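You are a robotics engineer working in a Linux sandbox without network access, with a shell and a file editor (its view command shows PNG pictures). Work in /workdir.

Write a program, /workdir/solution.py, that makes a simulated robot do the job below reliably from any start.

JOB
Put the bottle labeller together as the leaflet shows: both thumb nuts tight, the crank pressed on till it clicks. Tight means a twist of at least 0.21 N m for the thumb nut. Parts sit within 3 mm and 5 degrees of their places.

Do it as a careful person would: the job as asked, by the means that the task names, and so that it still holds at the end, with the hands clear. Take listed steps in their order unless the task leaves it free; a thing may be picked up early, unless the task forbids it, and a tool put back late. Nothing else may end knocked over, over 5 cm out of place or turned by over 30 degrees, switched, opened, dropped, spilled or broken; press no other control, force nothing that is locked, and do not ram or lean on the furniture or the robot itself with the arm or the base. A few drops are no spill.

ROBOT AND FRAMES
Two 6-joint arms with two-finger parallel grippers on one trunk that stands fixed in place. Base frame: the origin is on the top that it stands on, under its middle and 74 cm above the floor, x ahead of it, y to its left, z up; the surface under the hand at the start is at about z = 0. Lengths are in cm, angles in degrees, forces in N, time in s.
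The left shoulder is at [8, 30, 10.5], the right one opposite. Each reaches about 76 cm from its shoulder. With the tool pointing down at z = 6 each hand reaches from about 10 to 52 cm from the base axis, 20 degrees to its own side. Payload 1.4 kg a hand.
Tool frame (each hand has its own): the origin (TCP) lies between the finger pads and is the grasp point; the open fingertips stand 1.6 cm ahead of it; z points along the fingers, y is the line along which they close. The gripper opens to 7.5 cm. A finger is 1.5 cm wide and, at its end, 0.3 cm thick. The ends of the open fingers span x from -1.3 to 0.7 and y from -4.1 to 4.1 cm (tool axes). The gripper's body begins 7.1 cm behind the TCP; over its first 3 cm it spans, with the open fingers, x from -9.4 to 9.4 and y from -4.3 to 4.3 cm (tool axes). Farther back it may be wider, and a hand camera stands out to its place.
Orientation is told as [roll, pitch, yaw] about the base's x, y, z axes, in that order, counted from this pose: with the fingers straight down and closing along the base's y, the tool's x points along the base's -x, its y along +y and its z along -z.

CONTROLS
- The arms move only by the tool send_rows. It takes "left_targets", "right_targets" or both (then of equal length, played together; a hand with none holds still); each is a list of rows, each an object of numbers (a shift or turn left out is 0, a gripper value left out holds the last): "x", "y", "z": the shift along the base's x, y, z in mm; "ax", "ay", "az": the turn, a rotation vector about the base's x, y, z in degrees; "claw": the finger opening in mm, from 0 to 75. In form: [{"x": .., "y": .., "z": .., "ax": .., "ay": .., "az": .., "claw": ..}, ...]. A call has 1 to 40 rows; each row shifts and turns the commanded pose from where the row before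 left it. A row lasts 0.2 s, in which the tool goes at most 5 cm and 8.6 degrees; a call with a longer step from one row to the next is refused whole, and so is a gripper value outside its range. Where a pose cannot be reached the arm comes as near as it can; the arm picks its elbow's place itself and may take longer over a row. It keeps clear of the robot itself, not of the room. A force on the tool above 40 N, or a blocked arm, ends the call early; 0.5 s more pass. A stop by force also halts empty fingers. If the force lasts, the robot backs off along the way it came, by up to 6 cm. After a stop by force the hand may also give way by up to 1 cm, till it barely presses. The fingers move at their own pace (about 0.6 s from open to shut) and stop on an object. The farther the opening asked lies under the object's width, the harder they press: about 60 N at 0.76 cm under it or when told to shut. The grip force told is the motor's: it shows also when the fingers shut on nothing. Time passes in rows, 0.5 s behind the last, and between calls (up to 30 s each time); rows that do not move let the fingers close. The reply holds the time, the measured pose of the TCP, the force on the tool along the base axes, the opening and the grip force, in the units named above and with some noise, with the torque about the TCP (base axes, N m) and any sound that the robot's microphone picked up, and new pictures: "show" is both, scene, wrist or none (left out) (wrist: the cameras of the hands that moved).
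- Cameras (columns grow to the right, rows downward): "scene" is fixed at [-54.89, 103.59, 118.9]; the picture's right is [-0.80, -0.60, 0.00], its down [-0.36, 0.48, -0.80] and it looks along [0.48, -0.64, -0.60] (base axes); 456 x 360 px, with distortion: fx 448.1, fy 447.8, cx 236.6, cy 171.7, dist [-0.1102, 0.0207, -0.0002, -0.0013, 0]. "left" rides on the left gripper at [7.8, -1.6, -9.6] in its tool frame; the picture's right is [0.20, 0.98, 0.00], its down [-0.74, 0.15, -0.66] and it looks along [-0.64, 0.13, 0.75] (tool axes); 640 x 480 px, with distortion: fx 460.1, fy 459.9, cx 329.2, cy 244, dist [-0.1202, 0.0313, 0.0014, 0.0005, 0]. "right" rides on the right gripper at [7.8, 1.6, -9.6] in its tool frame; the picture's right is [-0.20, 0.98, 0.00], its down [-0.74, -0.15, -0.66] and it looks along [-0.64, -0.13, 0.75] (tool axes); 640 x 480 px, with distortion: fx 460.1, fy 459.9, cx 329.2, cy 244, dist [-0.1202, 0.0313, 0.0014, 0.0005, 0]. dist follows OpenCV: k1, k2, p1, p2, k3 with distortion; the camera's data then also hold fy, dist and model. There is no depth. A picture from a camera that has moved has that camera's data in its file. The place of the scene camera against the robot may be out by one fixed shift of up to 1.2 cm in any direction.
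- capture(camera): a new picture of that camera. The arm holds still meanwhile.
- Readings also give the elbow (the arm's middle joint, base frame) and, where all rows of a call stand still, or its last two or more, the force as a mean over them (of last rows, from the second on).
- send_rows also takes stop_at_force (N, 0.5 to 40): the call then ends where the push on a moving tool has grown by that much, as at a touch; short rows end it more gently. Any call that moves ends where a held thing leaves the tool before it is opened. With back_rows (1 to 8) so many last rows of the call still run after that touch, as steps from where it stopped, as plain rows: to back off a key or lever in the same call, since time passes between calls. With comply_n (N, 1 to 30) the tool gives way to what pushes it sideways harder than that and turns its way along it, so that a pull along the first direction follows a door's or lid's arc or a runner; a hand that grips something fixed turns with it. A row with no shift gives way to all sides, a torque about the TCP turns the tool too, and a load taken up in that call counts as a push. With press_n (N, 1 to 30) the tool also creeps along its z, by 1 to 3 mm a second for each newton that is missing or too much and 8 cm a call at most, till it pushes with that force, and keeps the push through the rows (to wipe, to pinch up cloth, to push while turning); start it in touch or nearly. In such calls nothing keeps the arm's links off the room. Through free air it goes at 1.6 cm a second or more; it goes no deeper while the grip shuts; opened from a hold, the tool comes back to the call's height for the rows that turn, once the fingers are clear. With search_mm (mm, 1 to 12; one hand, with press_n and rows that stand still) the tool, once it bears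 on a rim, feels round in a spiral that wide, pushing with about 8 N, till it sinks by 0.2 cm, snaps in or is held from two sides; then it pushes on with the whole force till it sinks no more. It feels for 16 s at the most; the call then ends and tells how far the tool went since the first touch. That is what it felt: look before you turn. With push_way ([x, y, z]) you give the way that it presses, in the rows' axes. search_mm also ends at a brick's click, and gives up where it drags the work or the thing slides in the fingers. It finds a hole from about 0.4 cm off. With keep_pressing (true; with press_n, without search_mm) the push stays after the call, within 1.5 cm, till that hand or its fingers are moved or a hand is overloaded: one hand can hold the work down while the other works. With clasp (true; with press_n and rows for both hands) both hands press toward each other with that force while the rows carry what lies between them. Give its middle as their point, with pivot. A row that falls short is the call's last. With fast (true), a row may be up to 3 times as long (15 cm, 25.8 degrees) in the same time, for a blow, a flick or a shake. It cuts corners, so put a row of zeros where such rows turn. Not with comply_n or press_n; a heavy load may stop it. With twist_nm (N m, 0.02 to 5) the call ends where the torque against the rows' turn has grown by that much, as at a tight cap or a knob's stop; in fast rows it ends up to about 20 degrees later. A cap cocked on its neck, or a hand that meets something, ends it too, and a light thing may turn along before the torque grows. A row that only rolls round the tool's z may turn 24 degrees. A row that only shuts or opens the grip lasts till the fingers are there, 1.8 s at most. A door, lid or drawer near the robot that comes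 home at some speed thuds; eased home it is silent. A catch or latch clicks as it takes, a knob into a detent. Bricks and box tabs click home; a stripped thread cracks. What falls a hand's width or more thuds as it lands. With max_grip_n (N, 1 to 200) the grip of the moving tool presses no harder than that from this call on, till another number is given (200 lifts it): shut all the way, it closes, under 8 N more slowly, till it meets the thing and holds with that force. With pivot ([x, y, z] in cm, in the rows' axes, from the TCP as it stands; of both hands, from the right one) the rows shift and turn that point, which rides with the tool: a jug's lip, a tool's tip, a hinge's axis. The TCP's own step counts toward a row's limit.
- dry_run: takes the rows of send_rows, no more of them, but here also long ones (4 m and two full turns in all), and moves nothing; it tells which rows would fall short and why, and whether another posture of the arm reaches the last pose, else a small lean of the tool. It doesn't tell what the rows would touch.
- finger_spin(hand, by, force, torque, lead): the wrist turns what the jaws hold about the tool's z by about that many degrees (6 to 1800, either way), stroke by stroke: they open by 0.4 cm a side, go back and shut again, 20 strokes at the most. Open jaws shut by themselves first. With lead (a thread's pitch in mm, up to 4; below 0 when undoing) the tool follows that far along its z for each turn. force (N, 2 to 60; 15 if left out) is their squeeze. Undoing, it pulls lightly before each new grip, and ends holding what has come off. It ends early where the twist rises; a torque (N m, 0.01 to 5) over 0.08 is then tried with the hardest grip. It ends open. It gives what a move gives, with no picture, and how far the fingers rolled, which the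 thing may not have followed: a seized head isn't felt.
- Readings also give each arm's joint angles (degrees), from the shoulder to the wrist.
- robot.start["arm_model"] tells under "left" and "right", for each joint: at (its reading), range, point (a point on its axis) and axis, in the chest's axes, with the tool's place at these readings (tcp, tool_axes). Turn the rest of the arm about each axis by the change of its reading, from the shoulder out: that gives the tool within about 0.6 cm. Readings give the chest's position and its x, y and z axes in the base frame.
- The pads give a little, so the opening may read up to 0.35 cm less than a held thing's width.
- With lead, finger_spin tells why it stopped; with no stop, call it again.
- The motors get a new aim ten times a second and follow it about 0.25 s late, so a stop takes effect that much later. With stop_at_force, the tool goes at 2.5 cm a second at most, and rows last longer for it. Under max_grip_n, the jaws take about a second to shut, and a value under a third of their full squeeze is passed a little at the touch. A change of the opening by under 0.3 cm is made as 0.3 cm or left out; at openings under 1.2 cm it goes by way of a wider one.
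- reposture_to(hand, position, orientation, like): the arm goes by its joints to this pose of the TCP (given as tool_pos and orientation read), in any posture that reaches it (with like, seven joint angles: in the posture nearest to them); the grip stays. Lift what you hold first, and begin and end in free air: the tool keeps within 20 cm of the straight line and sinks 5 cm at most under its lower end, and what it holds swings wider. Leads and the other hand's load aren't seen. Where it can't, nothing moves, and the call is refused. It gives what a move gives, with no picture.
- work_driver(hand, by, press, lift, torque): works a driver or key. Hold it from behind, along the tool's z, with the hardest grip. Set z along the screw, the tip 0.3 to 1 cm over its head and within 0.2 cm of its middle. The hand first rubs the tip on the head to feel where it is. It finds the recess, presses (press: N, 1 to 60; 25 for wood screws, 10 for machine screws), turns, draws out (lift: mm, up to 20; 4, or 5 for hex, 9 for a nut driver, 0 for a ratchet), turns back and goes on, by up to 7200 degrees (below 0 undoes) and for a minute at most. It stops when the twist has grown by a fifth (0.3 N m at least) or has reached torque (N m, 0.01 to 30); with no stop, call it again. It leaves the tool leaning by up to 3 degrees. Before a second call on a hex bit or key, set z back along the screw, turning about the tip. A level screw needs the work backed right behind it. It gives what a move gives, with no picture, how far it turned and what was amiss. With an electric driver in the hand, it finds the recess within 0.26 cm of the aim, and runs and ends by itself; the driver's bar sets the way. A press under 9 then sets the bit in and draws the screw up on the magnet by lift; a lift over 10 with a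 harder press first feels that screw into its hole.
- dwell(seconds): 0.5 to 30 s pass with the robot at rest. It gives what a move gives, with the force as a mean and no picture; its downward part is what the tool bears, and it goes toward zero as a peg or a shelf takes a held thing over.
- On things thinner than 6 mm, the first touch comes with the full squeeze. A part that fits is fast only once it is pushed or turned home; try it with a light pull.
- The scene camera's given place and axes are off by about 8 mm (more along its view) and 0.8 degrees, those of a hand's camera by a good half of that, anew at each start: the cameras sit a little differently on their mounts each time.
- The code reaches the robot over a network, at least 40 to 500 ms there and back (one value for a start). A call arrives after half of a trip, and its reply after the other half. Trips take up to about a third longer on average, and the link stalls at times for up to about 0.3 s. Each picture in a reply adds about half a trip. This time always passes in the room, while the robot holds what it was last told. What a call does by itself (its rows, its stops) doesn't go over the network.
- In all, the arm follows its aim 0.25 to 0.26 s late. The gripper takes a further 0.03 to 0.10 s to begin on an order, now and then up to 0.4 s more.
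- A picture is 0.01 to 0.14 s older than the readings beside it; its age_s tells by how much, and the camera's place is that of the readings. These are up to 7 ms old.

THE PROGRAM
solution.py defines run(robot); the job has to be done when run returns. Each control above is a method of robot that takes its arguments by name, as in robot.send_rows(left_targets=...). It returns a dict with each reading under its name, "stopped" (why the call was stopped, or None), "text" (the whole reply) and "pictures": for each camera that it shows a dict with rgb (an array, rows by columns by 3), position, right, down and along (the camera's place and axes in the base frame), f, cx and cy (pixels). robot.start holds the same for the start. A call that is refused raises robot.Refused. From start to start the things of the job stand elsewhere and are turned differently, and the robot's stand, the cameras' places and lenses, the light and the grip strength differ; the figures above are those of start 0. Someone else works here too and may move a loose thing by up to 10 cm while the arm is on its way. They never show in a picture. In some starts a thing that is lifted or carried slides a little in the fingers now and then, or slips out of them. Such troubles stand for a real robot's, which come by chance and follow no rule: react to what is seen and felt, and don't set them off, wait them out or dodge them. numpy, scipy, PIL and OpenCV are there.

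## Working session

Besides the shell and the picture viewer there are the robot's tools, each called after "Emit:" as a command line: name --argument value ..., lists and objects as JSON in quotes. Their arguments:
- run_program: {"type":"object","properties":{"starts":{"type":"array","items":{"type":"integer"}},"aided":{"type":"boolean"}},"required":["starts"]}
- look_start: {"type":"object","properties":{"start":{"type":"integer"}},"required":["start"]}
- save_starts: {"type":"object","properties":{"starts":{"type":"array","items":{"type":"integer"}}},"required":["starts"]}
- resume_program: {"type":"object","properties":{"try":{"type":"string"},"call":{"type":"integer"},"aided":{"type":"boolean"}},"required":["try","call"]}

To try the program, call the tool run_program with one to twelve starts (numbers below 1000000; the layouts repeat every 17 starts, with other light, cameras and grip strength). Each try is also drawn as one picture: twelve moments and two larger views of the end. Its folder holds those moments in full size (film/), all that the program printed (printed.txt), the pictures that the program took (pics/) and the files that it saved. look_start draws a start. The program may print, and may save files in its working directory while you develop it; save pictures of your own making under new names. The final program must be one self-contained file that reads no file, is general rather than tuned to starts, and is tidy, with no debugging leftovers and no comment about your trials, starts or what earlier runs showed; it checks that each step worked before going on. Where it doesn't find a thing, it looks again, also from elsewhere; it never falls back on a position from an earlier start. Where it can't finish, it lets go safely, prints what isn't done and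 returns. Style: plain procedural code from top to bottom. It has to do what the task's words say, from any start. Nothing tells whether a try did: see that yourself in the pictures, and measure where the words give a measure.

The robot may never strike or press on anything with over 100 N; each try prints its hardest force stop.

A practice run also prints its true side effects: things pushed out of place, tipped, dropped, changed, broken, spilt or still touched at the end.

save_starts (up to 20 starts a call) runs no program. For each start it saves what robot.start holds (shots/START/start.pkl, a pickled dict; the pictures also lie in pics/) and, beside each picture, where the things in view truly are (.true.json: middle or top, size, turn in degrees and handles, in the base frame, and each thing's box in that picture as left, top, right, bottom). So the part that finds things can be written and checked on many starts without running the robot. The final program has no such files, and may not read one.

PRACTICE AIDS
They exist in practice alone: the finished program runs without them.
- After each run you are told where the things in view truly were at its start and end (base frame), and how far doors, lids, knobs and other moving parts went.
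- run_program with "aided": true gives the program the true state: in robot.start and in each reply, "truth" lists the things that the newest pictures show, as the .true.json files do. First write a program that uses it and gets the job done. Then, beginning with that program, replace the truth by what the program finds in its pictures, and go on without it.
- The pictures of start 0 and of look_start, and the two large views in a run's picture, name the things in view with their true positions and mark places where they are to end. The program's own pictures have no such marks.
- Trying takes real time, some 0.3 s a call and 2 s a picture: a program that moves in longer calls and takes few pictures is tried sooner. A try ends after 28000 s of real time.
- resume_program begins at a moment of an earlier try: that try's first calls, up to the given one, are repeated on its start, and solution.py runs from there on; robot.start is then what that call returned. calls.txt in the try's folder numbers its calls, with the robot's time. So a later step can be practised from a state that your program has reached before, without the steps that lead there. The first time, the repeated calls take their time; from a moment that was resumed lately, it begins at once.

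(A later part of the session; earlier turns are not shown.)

View /workdir/pics/m.png

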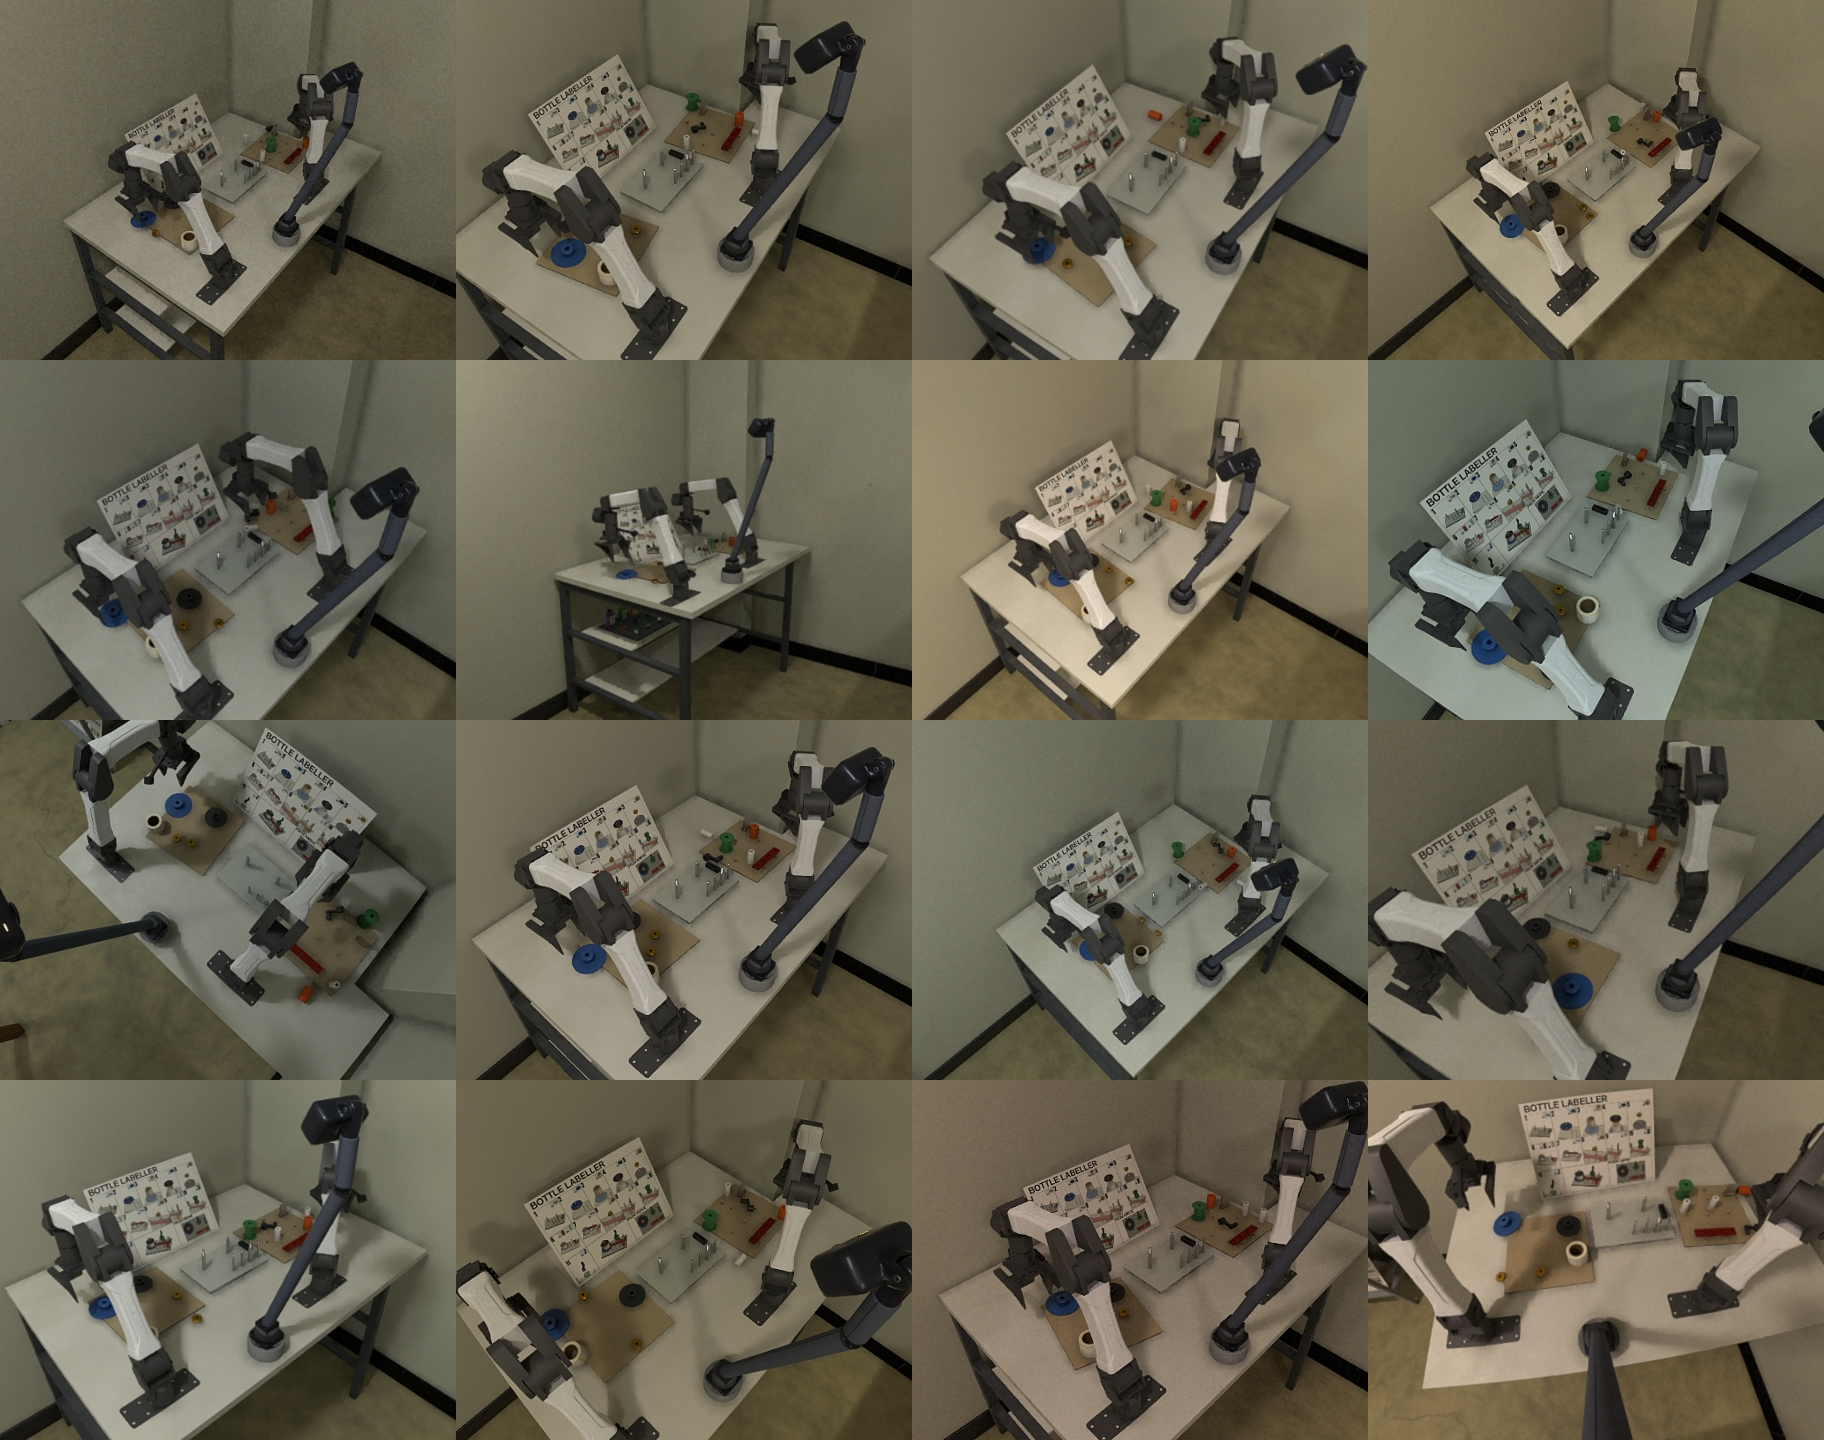

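```bash
cd /workdir; cat > solution.py <<'E'
import numpy as np, pickle, cv2
from scipy.spatial.transform import Rotation as Ro
R0=np.diag([-1.,1,-1])
def rot(rpy): return Ro.from_euler('xyz',rpy,degrees=True).as_matrix()@R0
def pose(r,h): return np.array(r[h+'_tool_pos']),rot(r[h+'_orientation'])
LOG=[]
def run(robot):
    last=[robot.start]
    def go(h,p,rpy,claw=None,show='wrist',step=3.0):
        p0,Ra=pose(last[0],h); R=rot(rpy)
        d=np.array(p)-p0; rv=Ro.from_matrix(R@Ra.T).as_rotvec(degrees=True)
        n=int(max(2,np.ceil(np.linalg.norm(d)/step),np.ceil(np.linalg.norm(rv)/7)))
        row=dict(x=d[0]*10/n,y=d[1]*10/n,z=d[2]*10/n,ax=rv[0]/n,ay=rv[1]/n,az=rv[2]/n)
        if claw is not None: row['claw']=claw
        r=robot.send_rows(**{h+'_targets':[row]*n+[{}]*2},show=show)
        last[0]=r; LOG.append(r)
        print(h,p,rpy); print(r['text']); 
        return r
    go('right',[28,-40,25],[0,0,0])
    go('right',[33,-10,25],[0,-25,15])
    go('right',[42,-17,22],[0,-30,10])
    go('right',[42,-5,22],[0,-30,10])
    go('right',[42,-17,14],[0,-30,10])
    go('right',[42,-5,14],[0,-30,10])
    go('right',[30,-15,22],[0,0,0])
    go('right',[30,-20,16],[0,0,0])
    go('right',[30,-15,22],[0,25,0])
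    pickle.dump(LOG,open('log.pkl','wb'))
E
```

```text
(no output)
```

Emit:
run_program --starts '[0]' --aided true

```text
start 0: the program ran to its end; ended at 17 s after 9 calls; force stops 0; side effects: none; picture: runs/003_start0/film.png
truly, at the start (base frame, cm): reel plate middle [48.3, 25.6, 1.8], turned -165.0 degrees; label reel middle [24.9, 24.9, 3.1], turned -79.0 degrees; reel cover middle [45.1, 11.8, 1.9], turned -1.0 degrees; guide roller middle [33.8, -33.8, 3.3], turned -133.0 degrees; guide roller middle [48.4, -41.1, 2.5], turned -111.0 degrees; press roller middle [23.8, -55.2, 3.3], turned -72.0 degrees; bridge bar middle [23.6, -43.7, 2.0], turned -87.0 degrees; peel plate middle [40.6, -53.9, 3.6], turned -87.0 degrees; winding spool middle [35.4, -42.9, 3.5], turned -169.0 degrees; thumb nut middle [38.7, 28.3, 1.2], turned 111.0 degrees; crank middle [45.9, -57.9, 1.5], turned -98.0 degrees; parts board middle [32.7, -45.3, 1.1], turned -87.0 degrees; parts board middle [34.5, 14.9, 0.4], turned -92.0 degrees; labeller deck middle [34.5, -15.0, 4.8], turned -90.0 degrees; leaflet middle [60.9, -6.9, 13.3], turned -89.0 degrees
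truly, at the end (base frame, cm): reel plate middle [48.3, 25.6, 1.8], turned -165.0 degrees; label reel middle [24.9, 24.9, 3.1], turned -79.0 degrees; reel cover middle [45.1, 11.8, 1.9], turned -1.0 degrees; guide roller middle [33.8, -33.8, 3.3], turned -133.0 degrees; guide roller middle [48.4, -41.1, 2.5], turned -111.0 degrees; bridge bar middle [23.6, -43.7, 2.0], turned -87.0 degrees; peel plate middle [40.6, -53.9, 3.6], turned -87.0 degrees; winding spool middle [35.4, -42.9, 3.5], turned -169.0 degrees; thumb nut middle [38.7, 28.3, 1.2], turned 111.0 degrees; labeller deck middle [34.5, -15.0, 4.8], turned -90.0 degrees; parts board middle [34.5, 14.9, 0.4], turned -92.0 degrees; parts board middle [32.7, -45.3, 1.1], turned -87.0 degrees; leaflet middle [60.9, -6.9, 13.3], turned -89.0 degrees
01]
left_gripper_width: 7.5
left_finger_force: 0.0
left_joint angles: [0.5, 25.3, 0.0, 76.0, 79.4, 89.7, 0.6]
left_elbow: [19.31, 29.9, 34.41]
right_tool_pos: [33.17, -12.03, 19.26]
right_orientation: [-0.3, -8.0, 3.2]
right_force: [1.7, 1.8, 0.8]
right_moment: [-0.02, -0.02, 0.01]
right_gripper_width: 7.5
right_finger_force: 0.0
right_joint angles: [31.9, 16.6, 0.0, 69.0, 87.5, 94.1, 28.5]
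right_elbow: [14.11, -25.0, 35.82]
right hand out of reach, approached as far as the arm can: row 5 (row 5: joint 4 at its end (1 is at the shoulder); short by 1.8 cm and 4.0 degrees)
right joints allow a turn about the tool's z of: [90.0, -150.0]
chest position: [-0.01, 0.0, 10.49]
chest axes: [[1.0, 0.0, 0.0], [0.0, 1.0, 0.0], [0.0, 0.0, 1.0]]
right [30, -20, 16] [0, 0, 0]
time_s: 16.1
left_tool_pos: [39.78, 29.6, 11.47]
left_orientation: [-0.3, 0.7, 0.1]
left_force: [-0.8, 0.3, -0.5]
left_mean force: [-0.13, 0.01, 0.05]
left_moment: [0.01, 0.02, -0.04]
left_gripper_width: 7.5
left_finger_force: 0.0
left_joint angles: [0.5, 25.3, 0.0, 76.0, 79.4, 89.7, 0.6]
left_elbow: [19.31, 29.9, 34.41]
right_tool_pos: [30.09, -20.21, 16.25]
right_orientation: [0.0, -0.3, -0.8]
right_force: [1.3, 1.1, 1.0]
right_mean force: [1.93, 0.98, 0.69]
right_moment: [0.01, -0.01, -0.01]
right_gripper_width: 7.5
right_finger_force: 0.0
right_joint angles: [18.9, 6.6, 0.0, 89.1, 84.1, 90.1, 19.7]
right_elbow: [10.79, -28.41, 36.67]
right joints allow a turn about the tool's z of: [100.0, -140.0]
chest position: [-0.01, 0.0, 10.49]
chest axes: [[1.0, 0.0, 0.0], [0.0, 1.0, 0.0], [0.0, 0.0, 1.0]]
right [30, -15, 22] [0, 25, 0]
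time_s: 16.9
left_tool_pos: [39.78, 29.6, 11.47]
left_orientation: [-0.3, 0.7, 0.1]
left_force: [0.0, -0.5, 0.3]
left_moment: [-0.02, -0.01, -0.01]
left_gripper_width: 7.5
left_finger_force: 0.1
left_joint angles: [0.5, 25.3, 0.0, 76.0, 79.4, 89.7, 0.6]
left_elbow: [19.31, 29.9, 34.41]
right_tool_pos: [29.9, -19.74, 16.94]
right_orientation: [0.4, 1.9, -0.4]
right_force: [-1.7, -1.7, -1.4]
right_moment: [-0.01, -0.02, 0.01]
right_gripper_width: 7.5
right_finger_force: 0.1
right_joint angles: [19.3, 8.5, 0.0, 85.6, 87.5, 89.0, 19.7]
right_elbow: [11.6, -28.0, 36.59]
right hand out of reach, approached as far as the arm can: row 1 (row 1: joint 4 at its end (1 is at the shoulder); short by 1.1 cm and 3.0 degrees)
right joints allow a turn about the tool's z of: [100.0, -140.0]
chest position: [-0.01, 0.0, 10.49]
chest axes: [[1.0, 0.0, 0.0], [0.0, 1.0, 0.0], [0.0, 0.0, 1.0]]
```

```bash
cd /workdir; ls runs/003_start0 runs/003_start0/*/; cat runs/003_start0/calls.txt | cut -c1-200; grep -v "^left_\|^chest" runs/003_start0/printed.txt | head -90
```

```text
runs/003_start0:
calls.txt
film
film.png
log.pkl
pics
printed.txt
solution.py

runs/003_start0/film/:
00_0s.png
01_0s.png
02_5s.png
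03_5s.png
04_5s.png
05_11s.png
06_11s.png
07_16s.png
08_16s.png
09_16s.png
10_17s.png
11_17s.png

runs/003_start0/pics/:
000_left.json
000_left.png
000_right.json
000_right.png
000_scene.json
000_scene.png
001_right.json
001_right.png
002_right.json
002_right.png
004_right.json
004_right.png
005_right.json
005_right.png
006_right.json
006_right.png
008_right.json
008_right.png
009_right.json
009_right.png
010_right.json
010_right.png
012_right.json
012_right.png
1 1.4 s send_rows
2 5.0 s send_rows
3 6.9 s send_rows
4 8.7 s send_rows
5 10.8 s send_rows
6 12.6 s send_rows
7 14.2 s send_rows
8 16.1 s send_rows
9 16.9 s send_rows
right [28, -40, 25] [0, 0, 0]
time_s: 1.4
right_tool_pos: [24.2, -46.25, 17.74]
right_orientation: [-0.1, 0.5, 0.0]
right_force: [-0.2, 0.5, -0.7]
right_moment: [0.03, -0.04, 0.05]
right_gripper_width: 7.5
right_finger_force: 0.1
right_joint angles: [-35.5, 2.7, 0.0, 90.0, 87.7, 90.4, -35.5]
right_elbow: [8.6, -31.9, 36.88]
right hand out of reach, approached as far as the arm can: row 4 (row 4: joint 4 at its end (1 is at the shoulder); short by 1.9 cm and 0.0 degrees)
right joints allow a turn about the tool's z of: [150.0, -70.0]
right [33, -10, 25] [0, -25, 15]
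time_s: 5.0
right_tool_pos: [32.92, -10.42, 25.18]
right_orientation: [-0.2, -25.6, 15.0]
right_force: [0.4, -0.2, 0.0]
right_mean force: [-0.8, -0.84, -1.3]
right_moment: [0.01, 0.02, 0.03]
right_gripper_width: 7.5
right_finger_force: 0.0
right_joint angles: [38.3, 7.1, 0.0, 67.8, 81.4, 100.0, 21.2]
right_elbow: [10.1, -26.7, 36.7]
right joints allow a turn about the tool's z of: [100.0, -150.0]
right [42, -17, 22] [0, -30, 10]
time_s: 6.9
right_tool_pos: [41.91, -16.65, 22.14]
right_orientation: [-0.5, -30.3, 9.7]
right_force: [1.3, -0.6, 0.8]
right_mean force: [1.06, 0.42, 1.41]
right_moment: [0.02, 0.02, -0.04]
right_gripper_width: 7.5
right_finger_force: 0.1
right_joint angles: [22.1, 9.8, 0.0, 74.0, 66.6, 96.7, 10.7]
right_elbow: [11.99, -27.61, 36.48]
right joints allow a turn about the tool's z of: [110.0, -130.0]
right [42, -5, 22] [0, -30, 10]
time_s: 8.7
right_tool_pos: [41.97, -5.08, 22.17]
right_orientation: [0.4, -29.9, 10.4]
right_force: [-1.3, -1.7, -1.5]
right_mean force: [-2.07, -1.92, -2.09]
right_moment: [0.01, 0.0, 0.04]
right_gripper_width: 7.5
right_finger_force: 0.1
right_joint angles: [37.2, 26.1, 0.0, 51.4, 75.1, 102.6, 23.6]
right_elbow: [16.9, -21.7, 34.19]
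right joints allow a turn about the tool's z of: [90.0, -150.0]
right [42, -17, 14] [0, -30, 10]
time_s: 10.8
right_tool_pos: [42.56, -16.64, 13.68]
right_orientation: [-0.2, -29.2, 9.6]
right_force: [1.6, 0.1, 0.9]
right_mean force: [1.97, 1.01, 0.76]
right_moment: [0.01, 0.01, 0.02]
right_gripper_width: 7.5
right_finger_force: 0.0
right_joint angles: [21.5, 8.6, 0.0, 94.5, 48.1, 95.9, 10.4]
right_elbow: [11.6, -27.79, 36.59]
right joints allow a turn about the tool's z of: [110.0, -130.0]
right [42, -5, 14] [0, -30, 10]
time_s: 12.6
right_tool_pos: [41.59, -5.31, 14.3]
right_orientation: [0.6, -30.8, 10.2]
right_force: [-0.9, -1.2, -0.5]
right_mean force: [-1.98, -1.51, -1.21]
right_moment: [0.03, -0.03, 0.03]
right_gripper_width: 7.5
right_finger_force: 0.1
right_joint angles: [37.4, 18.3, 0.0, 81.4, 52.1, 103.0, 23.8]
right_elbow: [14.22, -23.72, 35.61]
right joints allow a turn about the tool's z of: [90.0, -150.0]
right [30, -15, 22] [0, 0, 0]
time_s: 14.2
right_tool_pos: [33.17, -12.03, 19.26]
right_orientation: [-0.3, -8.0, 3.2]
right_force: [1.7, 1.8, 0.8]
right_moment: [-0.02, -0.02, 0.01]
right_gripper_width: 7.5
right_finger_force: 0.0
right_joint angles: [31.9, 16.6, 0.0, 69.0, 87.5, 94.1, 28.5]
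right_elbow: [14.11, -25.0, 35.82]
right hand out of reach, approached as far as the arm can: row 5 (row 5: joint 4 at its end (1 is at the shoulder); short by 1.8 cm and 4.0 degrees)
right joints allow a turn about the tool's z of: [90.0, -150.0]
right [30, -20, 16] [0, 0, 0]
time_s: 16.1
right_tool_pos: [30.09, -20.21, 16.25]
right_orientation: [0.0, -0.3, -0.8]
right_force: [1.3, 1.1, 1.0]
right_mean force: [1.93, 0.98, 0.69]
```

View /workdir/runs/003_start0/film.png

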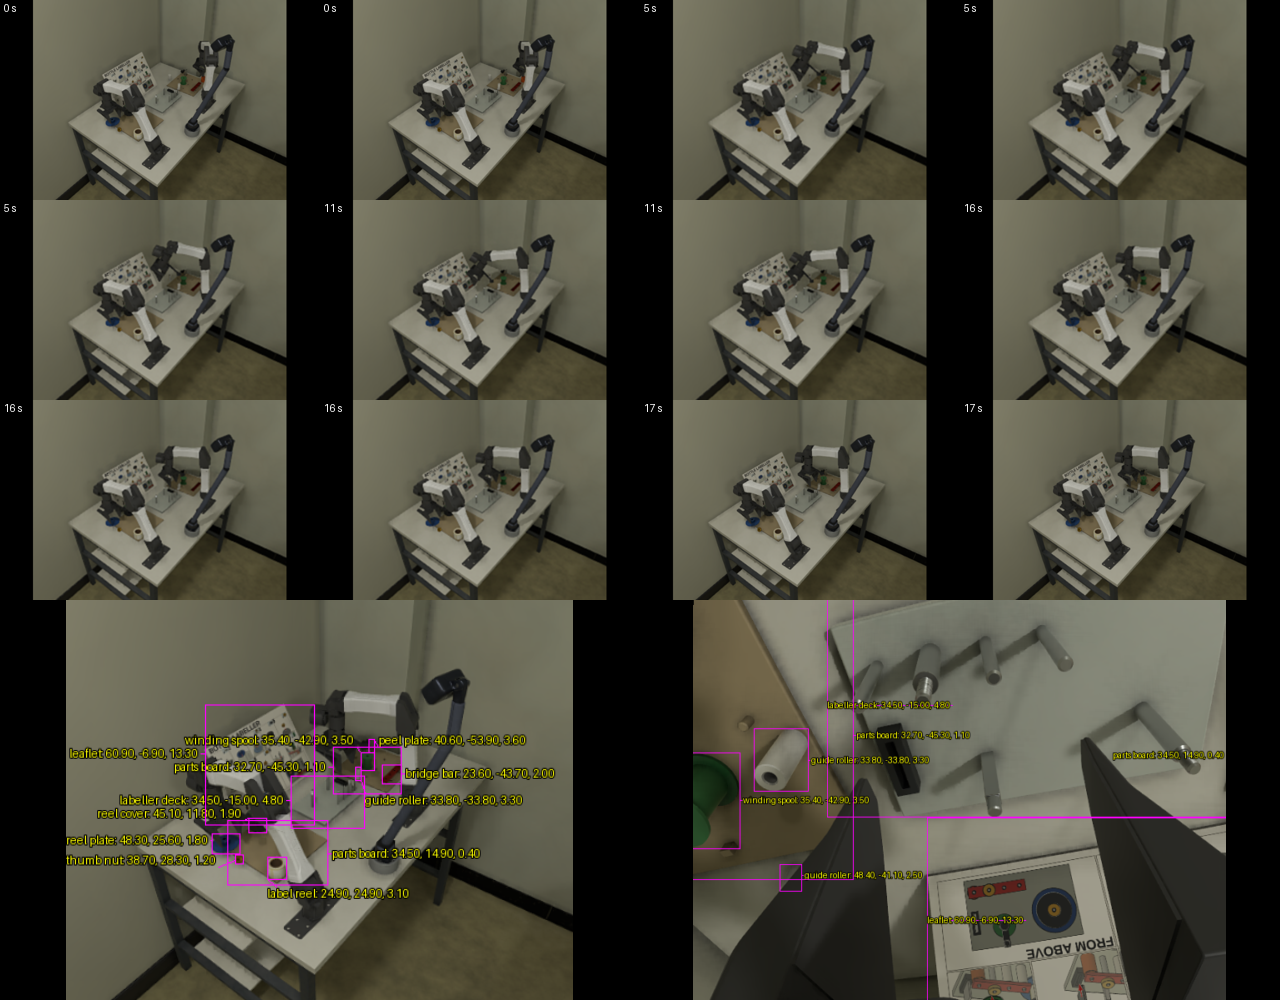

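```bash
cd /workdir; python3 -c "
import cv2,numpy as np
ims=[cv2.imread(f'runs/003_start0/pics/{n:03d}_right.png')[::-1,::-1] for n in (2,4,5,6,8,10)]
cv2.imwrite('pics/m.png',np.vstack([np.hstack(ims[:3]),np.hstack(ims[3:])]))
"
```

```text
(no output)
```

View /workdir/pics/m.png

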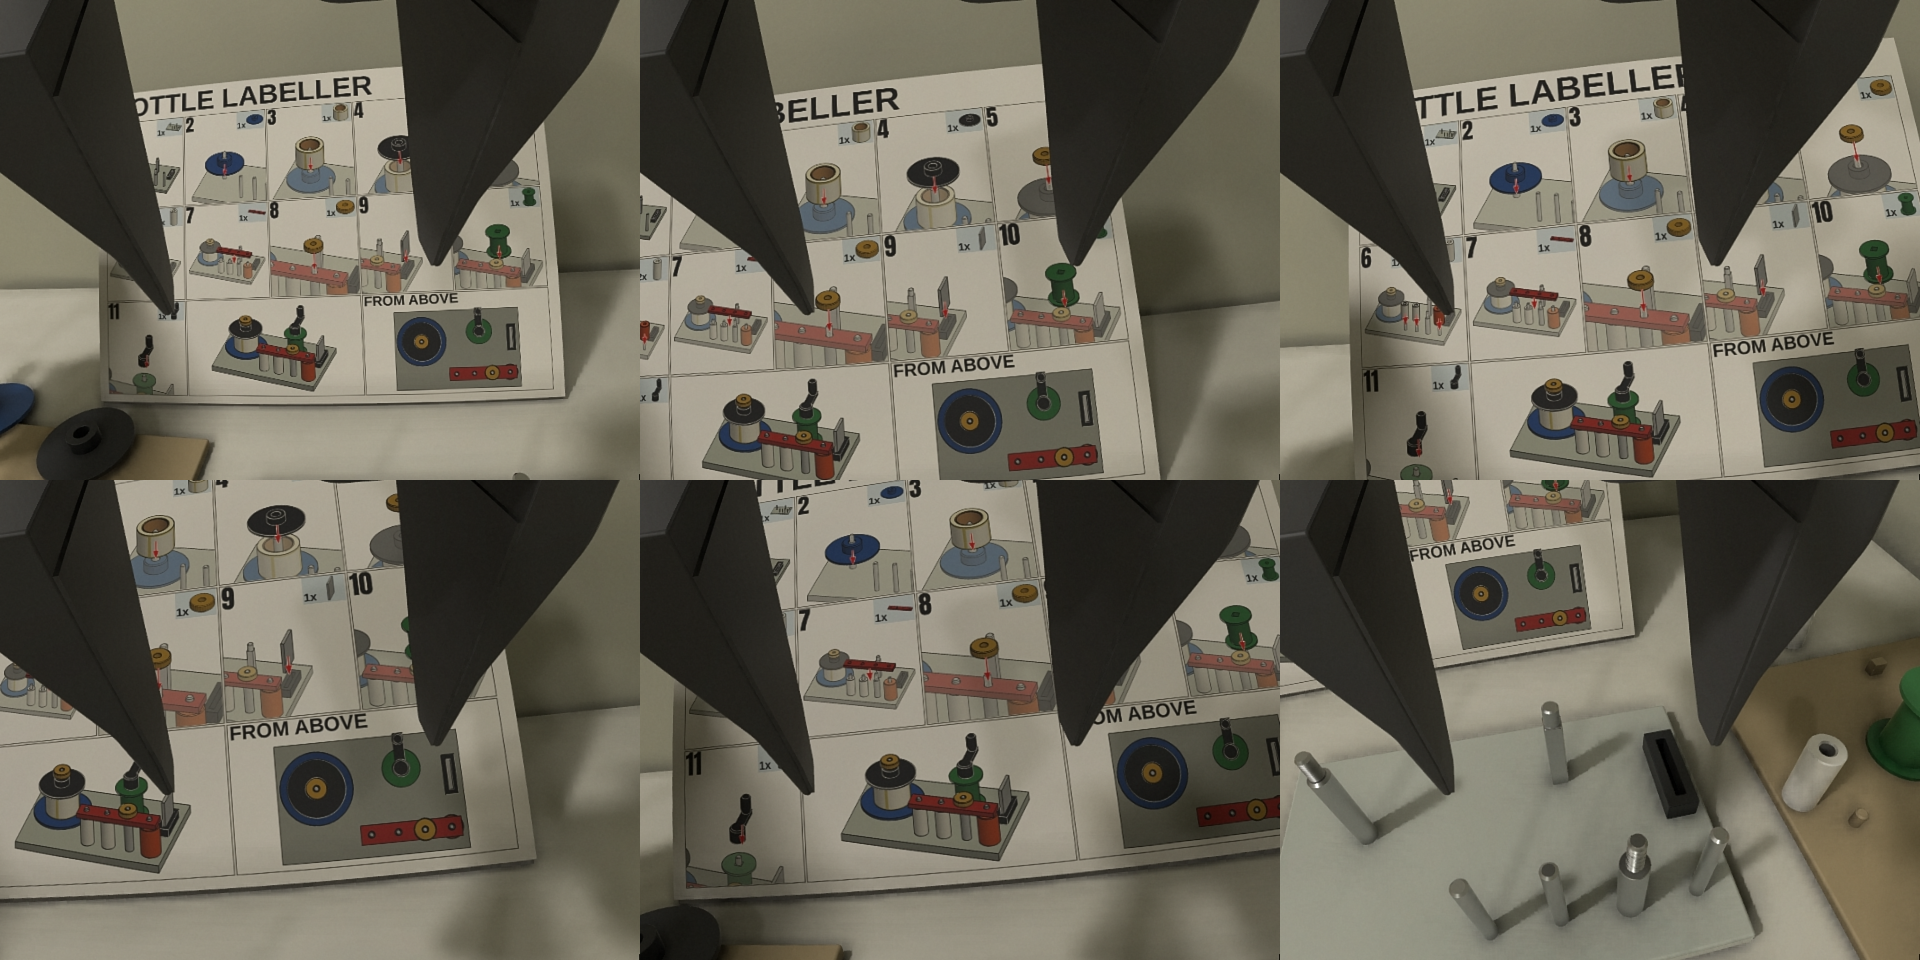

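```bash
cd /workdir; python3 -c "
import cv2,numpy as np
def L(n): return cv2.imread(f'runs/003_start0/pics/{n:03d}_right.png')[::-1,::-1]
def Z(n,x,y,w,h,s): return cv2.resize(L(n)[y:y+h,x:x+w],None,fx=s,fy=s,interpolation=cv2.INTER_CUBIC)
a=np.hstack([Z(6,0,220,200,180,4),Z(6,270,220,200,180,4)])
b=np.hstack([Z(8,40,250,200,180,4),Z(5,60,210,200,180,4)])
cv2.imwrite('pics/m.png',np.clip(np.vstack([a,b])*1.4,0,255))
"
```

```text
[ WARN:0@0.172] global loadsave.cpp:1063 imwrite_ Unsupported depth image for selected encoder is fallbacked to CV_8U.
```

View /workdir/pics/m.png

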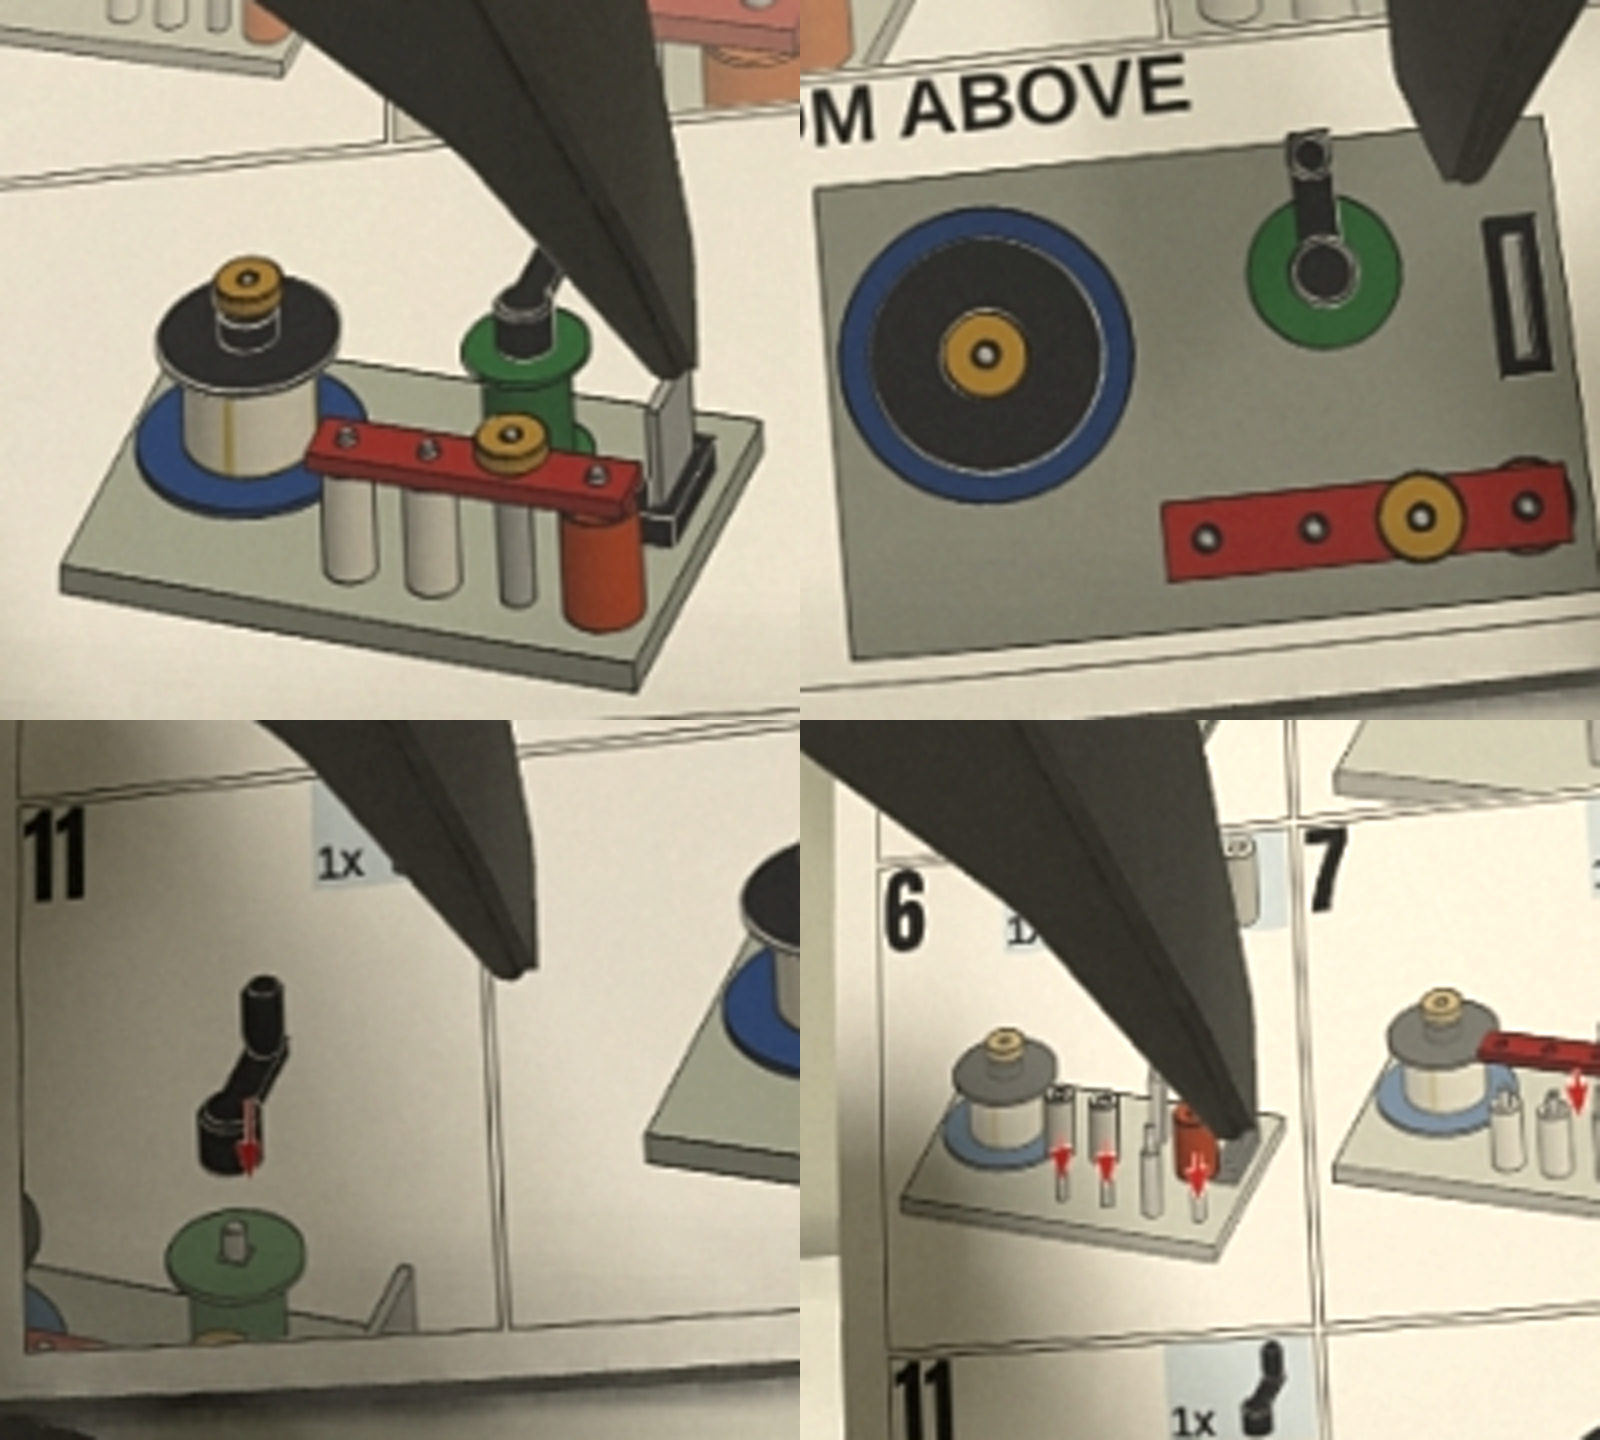

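```bash
cd /workdir; cat > kin.py <<'E'
import numpy as np, pickle
from scipy.spatial.transform import Rotation as Ro
R0=np.diag([-1.,1,-1])
def rot(rpy): return Ro.from_euler('xyz',rpy,degrees=True).as_matrix()@R0
def rv(v): return Ro.from_rotvec(v).as_matrix()
J=[0,1,3,4,5,6]
def fk(m,q,chest=np.array([0,0,10.5])):
    R=np.eye(3); t=np.zeros(3); ax=[];pt=[]
    for i,j in enumerate(J):
        a=np.array(m['axis'][j]);a=a/np.linalg.norm(a); p=np.array(m['point'][j])
        ax.append(R@a); pt.append(R@p+t+chest)
        Rj=rv(a*np.radians(q[i]-m['at'][j]))
        t=R@(p-Rj@p)+t; R=R@Rj
    return R@np.array(m['tcp'])+t+chest, R@np.array(m['tool_axes']).T, np.array(ax), np.array(pt)
def ik(m,p,R,q0):
    q=np.array(q0,float)
    for it in range(60):
        p1,R1,ax,pt=fk(m,q)
        e=np.r_[p-p1,20*Ro.from_matrix(R@R1.T).as_rotvec()]
        if np.linalg.norm(e)<1e-3: return q
        Jm=np.vstack([np.cross(ax,p1-pt).T,20*ax.T])
        d=np.linalg.solve(Jm.T@Jm+0.5*np.eye(6),Jm.T@e)
        q+=np.degrees(d)*min(1,0.4/np.abs(d).max())
    return None
E
python3 -c "
from kin import *
s=pickle.load(open('shots/0/start.pkl','rb'))
L=pickle.load(open('runs/003_start0/log.pkl','rb'))
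m=s['arm_model']['right']
print(L[0].keys())
for r in L:
    q=np.array(r['right_joint angles'])[J]
    p,R,_,_=fk(m,q)
    print(np.round(p-r['right_tool_pos'],2),np.round(Ro.from_matrix(R@rot(r['right_orientation']).T).as_rotvec(degrees=True),2))
    c=r['pictures']['right']; Rc=np.array([c['right'],c['down'],c['along']]).T
    print('   ',np.round(R.T@(c['position']-np.array(r['right_tool_pos'])),2),np.round((R.T@Rc).T.ravel(),3))
print(L[0]['truth'])
# max height straight down vs r
for r in range(12,54,4):
    out=[]
    for z in (1,5,9,12,14,16,18,20):
        q=ik(m,np.array([6+r,-30,z]),R0,[0,20,80,75,90,0])
        out.append('  -  ' if q is None else '%3.0f/%3.0f'%(q[2],q[3]))
    print(r,out)
"

```

```text
dict_keys(['stopped', 'text', 'time_s', 'left_tool_pos', 'left_orientation', 'left_force', 'left_moment', 'left_gripper_width', 'left_finger_force', 'left_joint angles', 'left_elbow', 'right_tool_pos', 'right_orientation', 'right_force', 'right_moment', 'right_gripper_width', 'right_finger_force', 'right_joint angles', 'right_elbow', 'right hand out of reach, approached as far as the arm can', "right joints allow a turn about the tool's z of", 'chest position', 'chest axes', 'truth', 'pictures'])
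[-0.01 -0.01 -0.01] [0.   0.06 0.  ]
    [ 7.83  1.58 -9.58] [-0.202  0.98   0.001 -0.739 -0.151 -0.657 -0.643 -0.133  0.754]
[ 0.   -0.    0.03] [ 0.02 -0.01  0.05]
    [ 7.84  1.62 -9.61] [-0.202  0.979  0.    -0.74  -0.152 -0.655 -0.641 -0.133  0.756]
[ 0.    0.01 -0.02] [-0.03  0.02  0.06]
    [ 7.87  1.6  -9.6 ] [-0.203  0.979  0.001 -0.739 -0.153 -0.656 -0.642 -0.134  0.755]
[-0.   -0.02  0.03] [ 0.05 -0.04  0.02]
    [ 7.87  1.61 -9.6 ] [-0.202  0.98   0.001 -0.74  -0.152 -0.655 -0.642 -0.133  0.755]
[0.02 0.06 0.09] [ 0.11 -0.13  0.06]
    [ 7.82  1.64 -9.63] [-0.203  0.979  0.002 -0.741 -0.152 -0.654 -0.64  -0.134  0.756]
[-0.01 -0.02  0.  ] [ 0.02 -0.02 -0.04]
    [ 7.88  1.58 -9.6 ] [-0.202  0.98   0.    -0.74  -0.152 -0.656 -0.642 -0.132  0.755]
[ 0.    0.01 -0.02] [ 0.01 -0.02 -0.02]
    [ 7.87  1.59 -9.59] [-0.202  0.979  0.002 -0.739 -0.151 -0.656 -0.642 -0.134  0.755]
[-0.01 -0.01 -0.03] [-0.03  0.08  0.  ]
    [ 7.86  1.59 -9.59] [-0.202  0.979  0.001 -0.739 -0.152 -0.656 -0.643 -0.133  0.755]
[ 0.01 -0.01  0.03] [ 0.   -0.06 -0.01]
    [ 7.79  1.58 -9.59] [-0.203  0.979  0.002 -0.74  -0.152 -0.655 -0.641 -0.134  0.756]
[{'name': 'reel plate', 'centre': [48.3, 25.6, 1.8], 'size': [10.0, 10.0, 2.2], 'yaw': -165.0, 'tilt': 8, 'foot_top_z': [-0.2, 3.8]}, {'name': 'label reel', 'centre': [24.9, 24.9, 3.1], 'size': [5.8, 5.8, 4.5], 'yaw': -79.0, 'tilt': 0, 'foot_top_z': [0.8, 5.3]}, {'name': 'reel cover', 'centre': [45.1, 11.8, 1.9], 'size': [8.0, 8.0, 2.2], 'yaw': -1.0, 'tilt': 0, 'foot_top_z': [0.8, 3.0]}, {'name': 'guide roller', 'centre': [33.8, -33.8, 3.3], 'size': [2.2, 2.2, 5.0], 'yaw': -133.0, 'tilt': 0, 'foot_top_z': [0.8, 5.8]}, {'name': 'guide roller', 'centre': [48.4, -41.1, 2.5], 'size': [2.2, 2.2, 5.0], 'yaw': -111.0, 'tilt': 0, 'foot_top_z': [0.0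, 5.0]}, {'name': 'press roller', 'centre': [23.8, -55.2, 3.3], 'size': [3.2, 3.2, 5.0], 'yaw': -72.0, 'tilt': 0, 'foot_top_z': [0.8, 5.8]}, {'name': 'bridge bar', 'centre': [23.6, -43.7, 2.0], 'size': [13.6, 2.6, 0.8], 'yaw': -87.0, 'tilt': 0, 'foot_top_z': [1.6, 2.4]}, {'name': 'peel plate', 'centre': [40.6, -53.9, 3.6], 'size': [4.0, 0.5, 5.6], 'yaw': -87.0, 'tilt': 0, 'foot_top_z': [0.8, 6.4]}, {'name': 'winding spool', 'centre': [35.4, -42.9, 3.5], 'size': [5.2, 5.2, 5.4], 'yaw': -169.0, 'tilt': 0, 'foot_top_z': [0.8, 6.2]}, {'name': 'thumb nut', 'centre': [38.7, 28.3, 1.2], 'size': [3.0, 3.0, 1.4], 'yaw': 111.0, 'tilt': 48, 'foot_top_z': [-0.7, 3.0]}, {'name': 'crank', 'centre': [45.9, -57.9, 1.5], 'size': [2.4, 6.0, 4.5], 'yaw': -98.0, 'tilt': 94, 'foot_top_z': [-0.7, 3.6]}, {'name': 'parts board', 'centre': [34.5, 14.9, 0.4], 'size': [25.6, 25.6, 0.8], 'yaw': -92.0, 'tilt': 0, 'foot_top_z': [0.0, 0.8]}, {'name': 'parts board', 'centre': [32.7, -45.3, 1.1], 'size': [25.6, 25.6, 2.2], 'yaw': -87.0, 'tilt': 0, 'foot_top_z': [0.0, 2.2]}, {'name': 'labeller deck', 'centre': [34.5, -15.0, 4.8], 'size': [25.2, 16.0, 9.5], 'yaw': -90.0, 'tilt': 0, 'foot_top_z': [0.0, 9.5]}, {'name': 'leaflet', 'centre': [60.9, -6.9, 13.3], 'size': [42.0, 19.3, 26.5], 'yaw': -89.0, 'tilt': 0, 'foot_top_z': [0.0, 26.5]}]
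12 ['147/ 52', '140/ 63', '131/ 73', '125/ 79', '120/ 84', '115/ 88', '109/ 92', '104/ 97']
16 ['140/ 49', '133/ 60', '125/ 69', '119/ 76', '114/ 81', '109/ 85', '104/ 90', ' 98/ 94']
20 ['132/ 48', '125/ 58', '118/ 68', '112/ 75', '107/ 79', '102/ 84', ' 97/ 88', ' 91/ 93']
24 ['122/ 49', '116/ 58', '109/ 67', '103/ 74', ' 99/ 79', ' 94/ 83', ' 88/ 88', ' 82/ 93']
28 ['112/ 51', '107/ 60', '100/ 69', ' 93/ 75', ' 89/ 80', ' 83/ 85', ' 78/ 89', ' 71/ 95']
32 ['101/ 54', ' 95/ 63', ' 88/ 71', ' 82/ 78', ' 77/ 83', ' 71/ 88', ' 64/ 93', ' 57/ 98']
36 [' 88/ 59', ' 82/ 67', ' 75/ 75', ' 67/ 82', ' 61/ 88', ' 54/ 93', ' 45/ 99', ' 32/108']
40 [' 73/ 65', ' 66/ 73', ' 57/ 82', ' 47/ 90', ' 37/ 97', '  -  ', '  -  ', '  -  ']
44 [' 53/ 74', ' 43/ 83', ' 19/100', '  -  ', '  -  ', '  -  ', '  -  ', '  -  ']
48 ['  -  ', '  -  ', '  -  ', '  -  ', '  -  ', '  -  ', '  -  ', '  -  ']
52 ['  -  ', '  -  ', '  -  ', '  -  ', '  -  ', '  -  ', '  -  ', '  -  ']
```

```bash
cd /workdir; cat > explore_head.py <<'E'
import numpy as np, pickle, cv2
from scipy.spatial.transform import Rotation as Ro
R0=np.diag([-1.,1,-1])
def rot(rpy): return Ro.from_euler('xyz',rpy,degrees=True).as_matrix()@R0
def pose(r,h): return np.array(r[h+'_tool_pos']),rot(r[h+'_orientation'])
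LOG=[]; S={}
def note(r,h,tag=''):
    S['last']=r; LOG.append(r)
    extra=[k+': '+str(v) for k,v in r.items() if k.startswith(h+' hand') or 'sound' in k or (k=='stopped' and v)]
    print(len(LOG)-1,tag,h,r[h+'_tool_pos'],r[h+'_orientation'],'F',r[h+'_force'],'q',r[h+'_joint angles'],extra)
def go(h,p,rpy,claw=None,show='wrist',step=3.0):
    robot=S['robot']
    p0,Ra=S.get(h) or pose(S['last'],h); R=rot(rpy)
    d=np.array(p)-p0; rv=Ro.from_matrix(R@Ra.T).as_rotvec(degrees=True)
    n=int(max(2,np.ceil(np.linalg.norm(d)/step),np.ceil(np.linalg.norm(rv)/7)))
    row=dict(x=d[0]*10/n,y=d[1]*10/n,z=d[2]*10/n,ax=rv[0]/n,ay=rv[1]/n,az=rv[2]/n)
    if claw is not None: row['claw']=claw
    r=robot.send_rows(**{h+'_targets':[row]*n+[{}]*2},show=show)
    note(r,h,f'go {p} {rpy}')
    S[h]=None if any(k.startswith(h+' hand') for k in r) else (np.array(p,float),R)
    return r
def rows(h,rs,**k):
    r=S['robot'].send_rows(**{h+'_targets':rs},**k); note(r,h,str(rs[0])); return r
E
cat explore_head.py - > solution.py <<'E'
def run(robot):
    S['robot']=robot; S['last']=robot.start
    h='right'
    go(h,[26,-45,15],[0,0,0])
    go(h,[33,-40,12],[0,0,0])
    go(h,[42,-42,10],[0,0,0])
    go(h,[42,-53,10],[0,0,0])
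    go(h,[44,-52,8],[0,0,-40])
    go(h,[36,-40,14],[0,0,0])
    go(h,[34,-20,14],[0,0,0])
    go(h,[39,-19,12],[0,0,0])
    go(h,[36,-8,13],[0,0,20])
    go(h,[36,-8,13],[0,0,70])
    go(h,[36,-19,13],[0,0,80])
    go(h,[30,-19,13],[0,0,-40])
    go(h,[36,-19,13],[0,-25,0])
    go(h,[30,-19,13],[0,-30,0])
    go(h,[30,-19,13],[0,0,0])
    for i in range(3): rows(h,[{},{}])
    for i in range(8): rows(h,[{'x':1},{},{}])
    for i in range(8): rows(h,[{'x':-1},{},{}])
    for i in range(6): rows(h,[{'y':1},{},{}])
    for i in range(8): rows(h,[{'y':-1},{},{}])
    for i in range(6): rows(h,[{'z':1},{},{}])
    for i in range(8): rows(h,[{'z':-1},{},{}])
    S[h]=None
    go(h,[30,-10,14],[0,0,0],show='both')
    h='left'
    go(h,[36,24,12],[0,0,0])
    go(h,[27,24,12],[0,0,0])
    go(h,[40,12,12],[0,0,0])
    go(h,[30,12,14],[-40,0,-90])
    go(h,[30,14,16],[0,-45,-90])
    pickle.dump(LOG,open('log.pkl','wb'))
E
```

```text
(no output)
```

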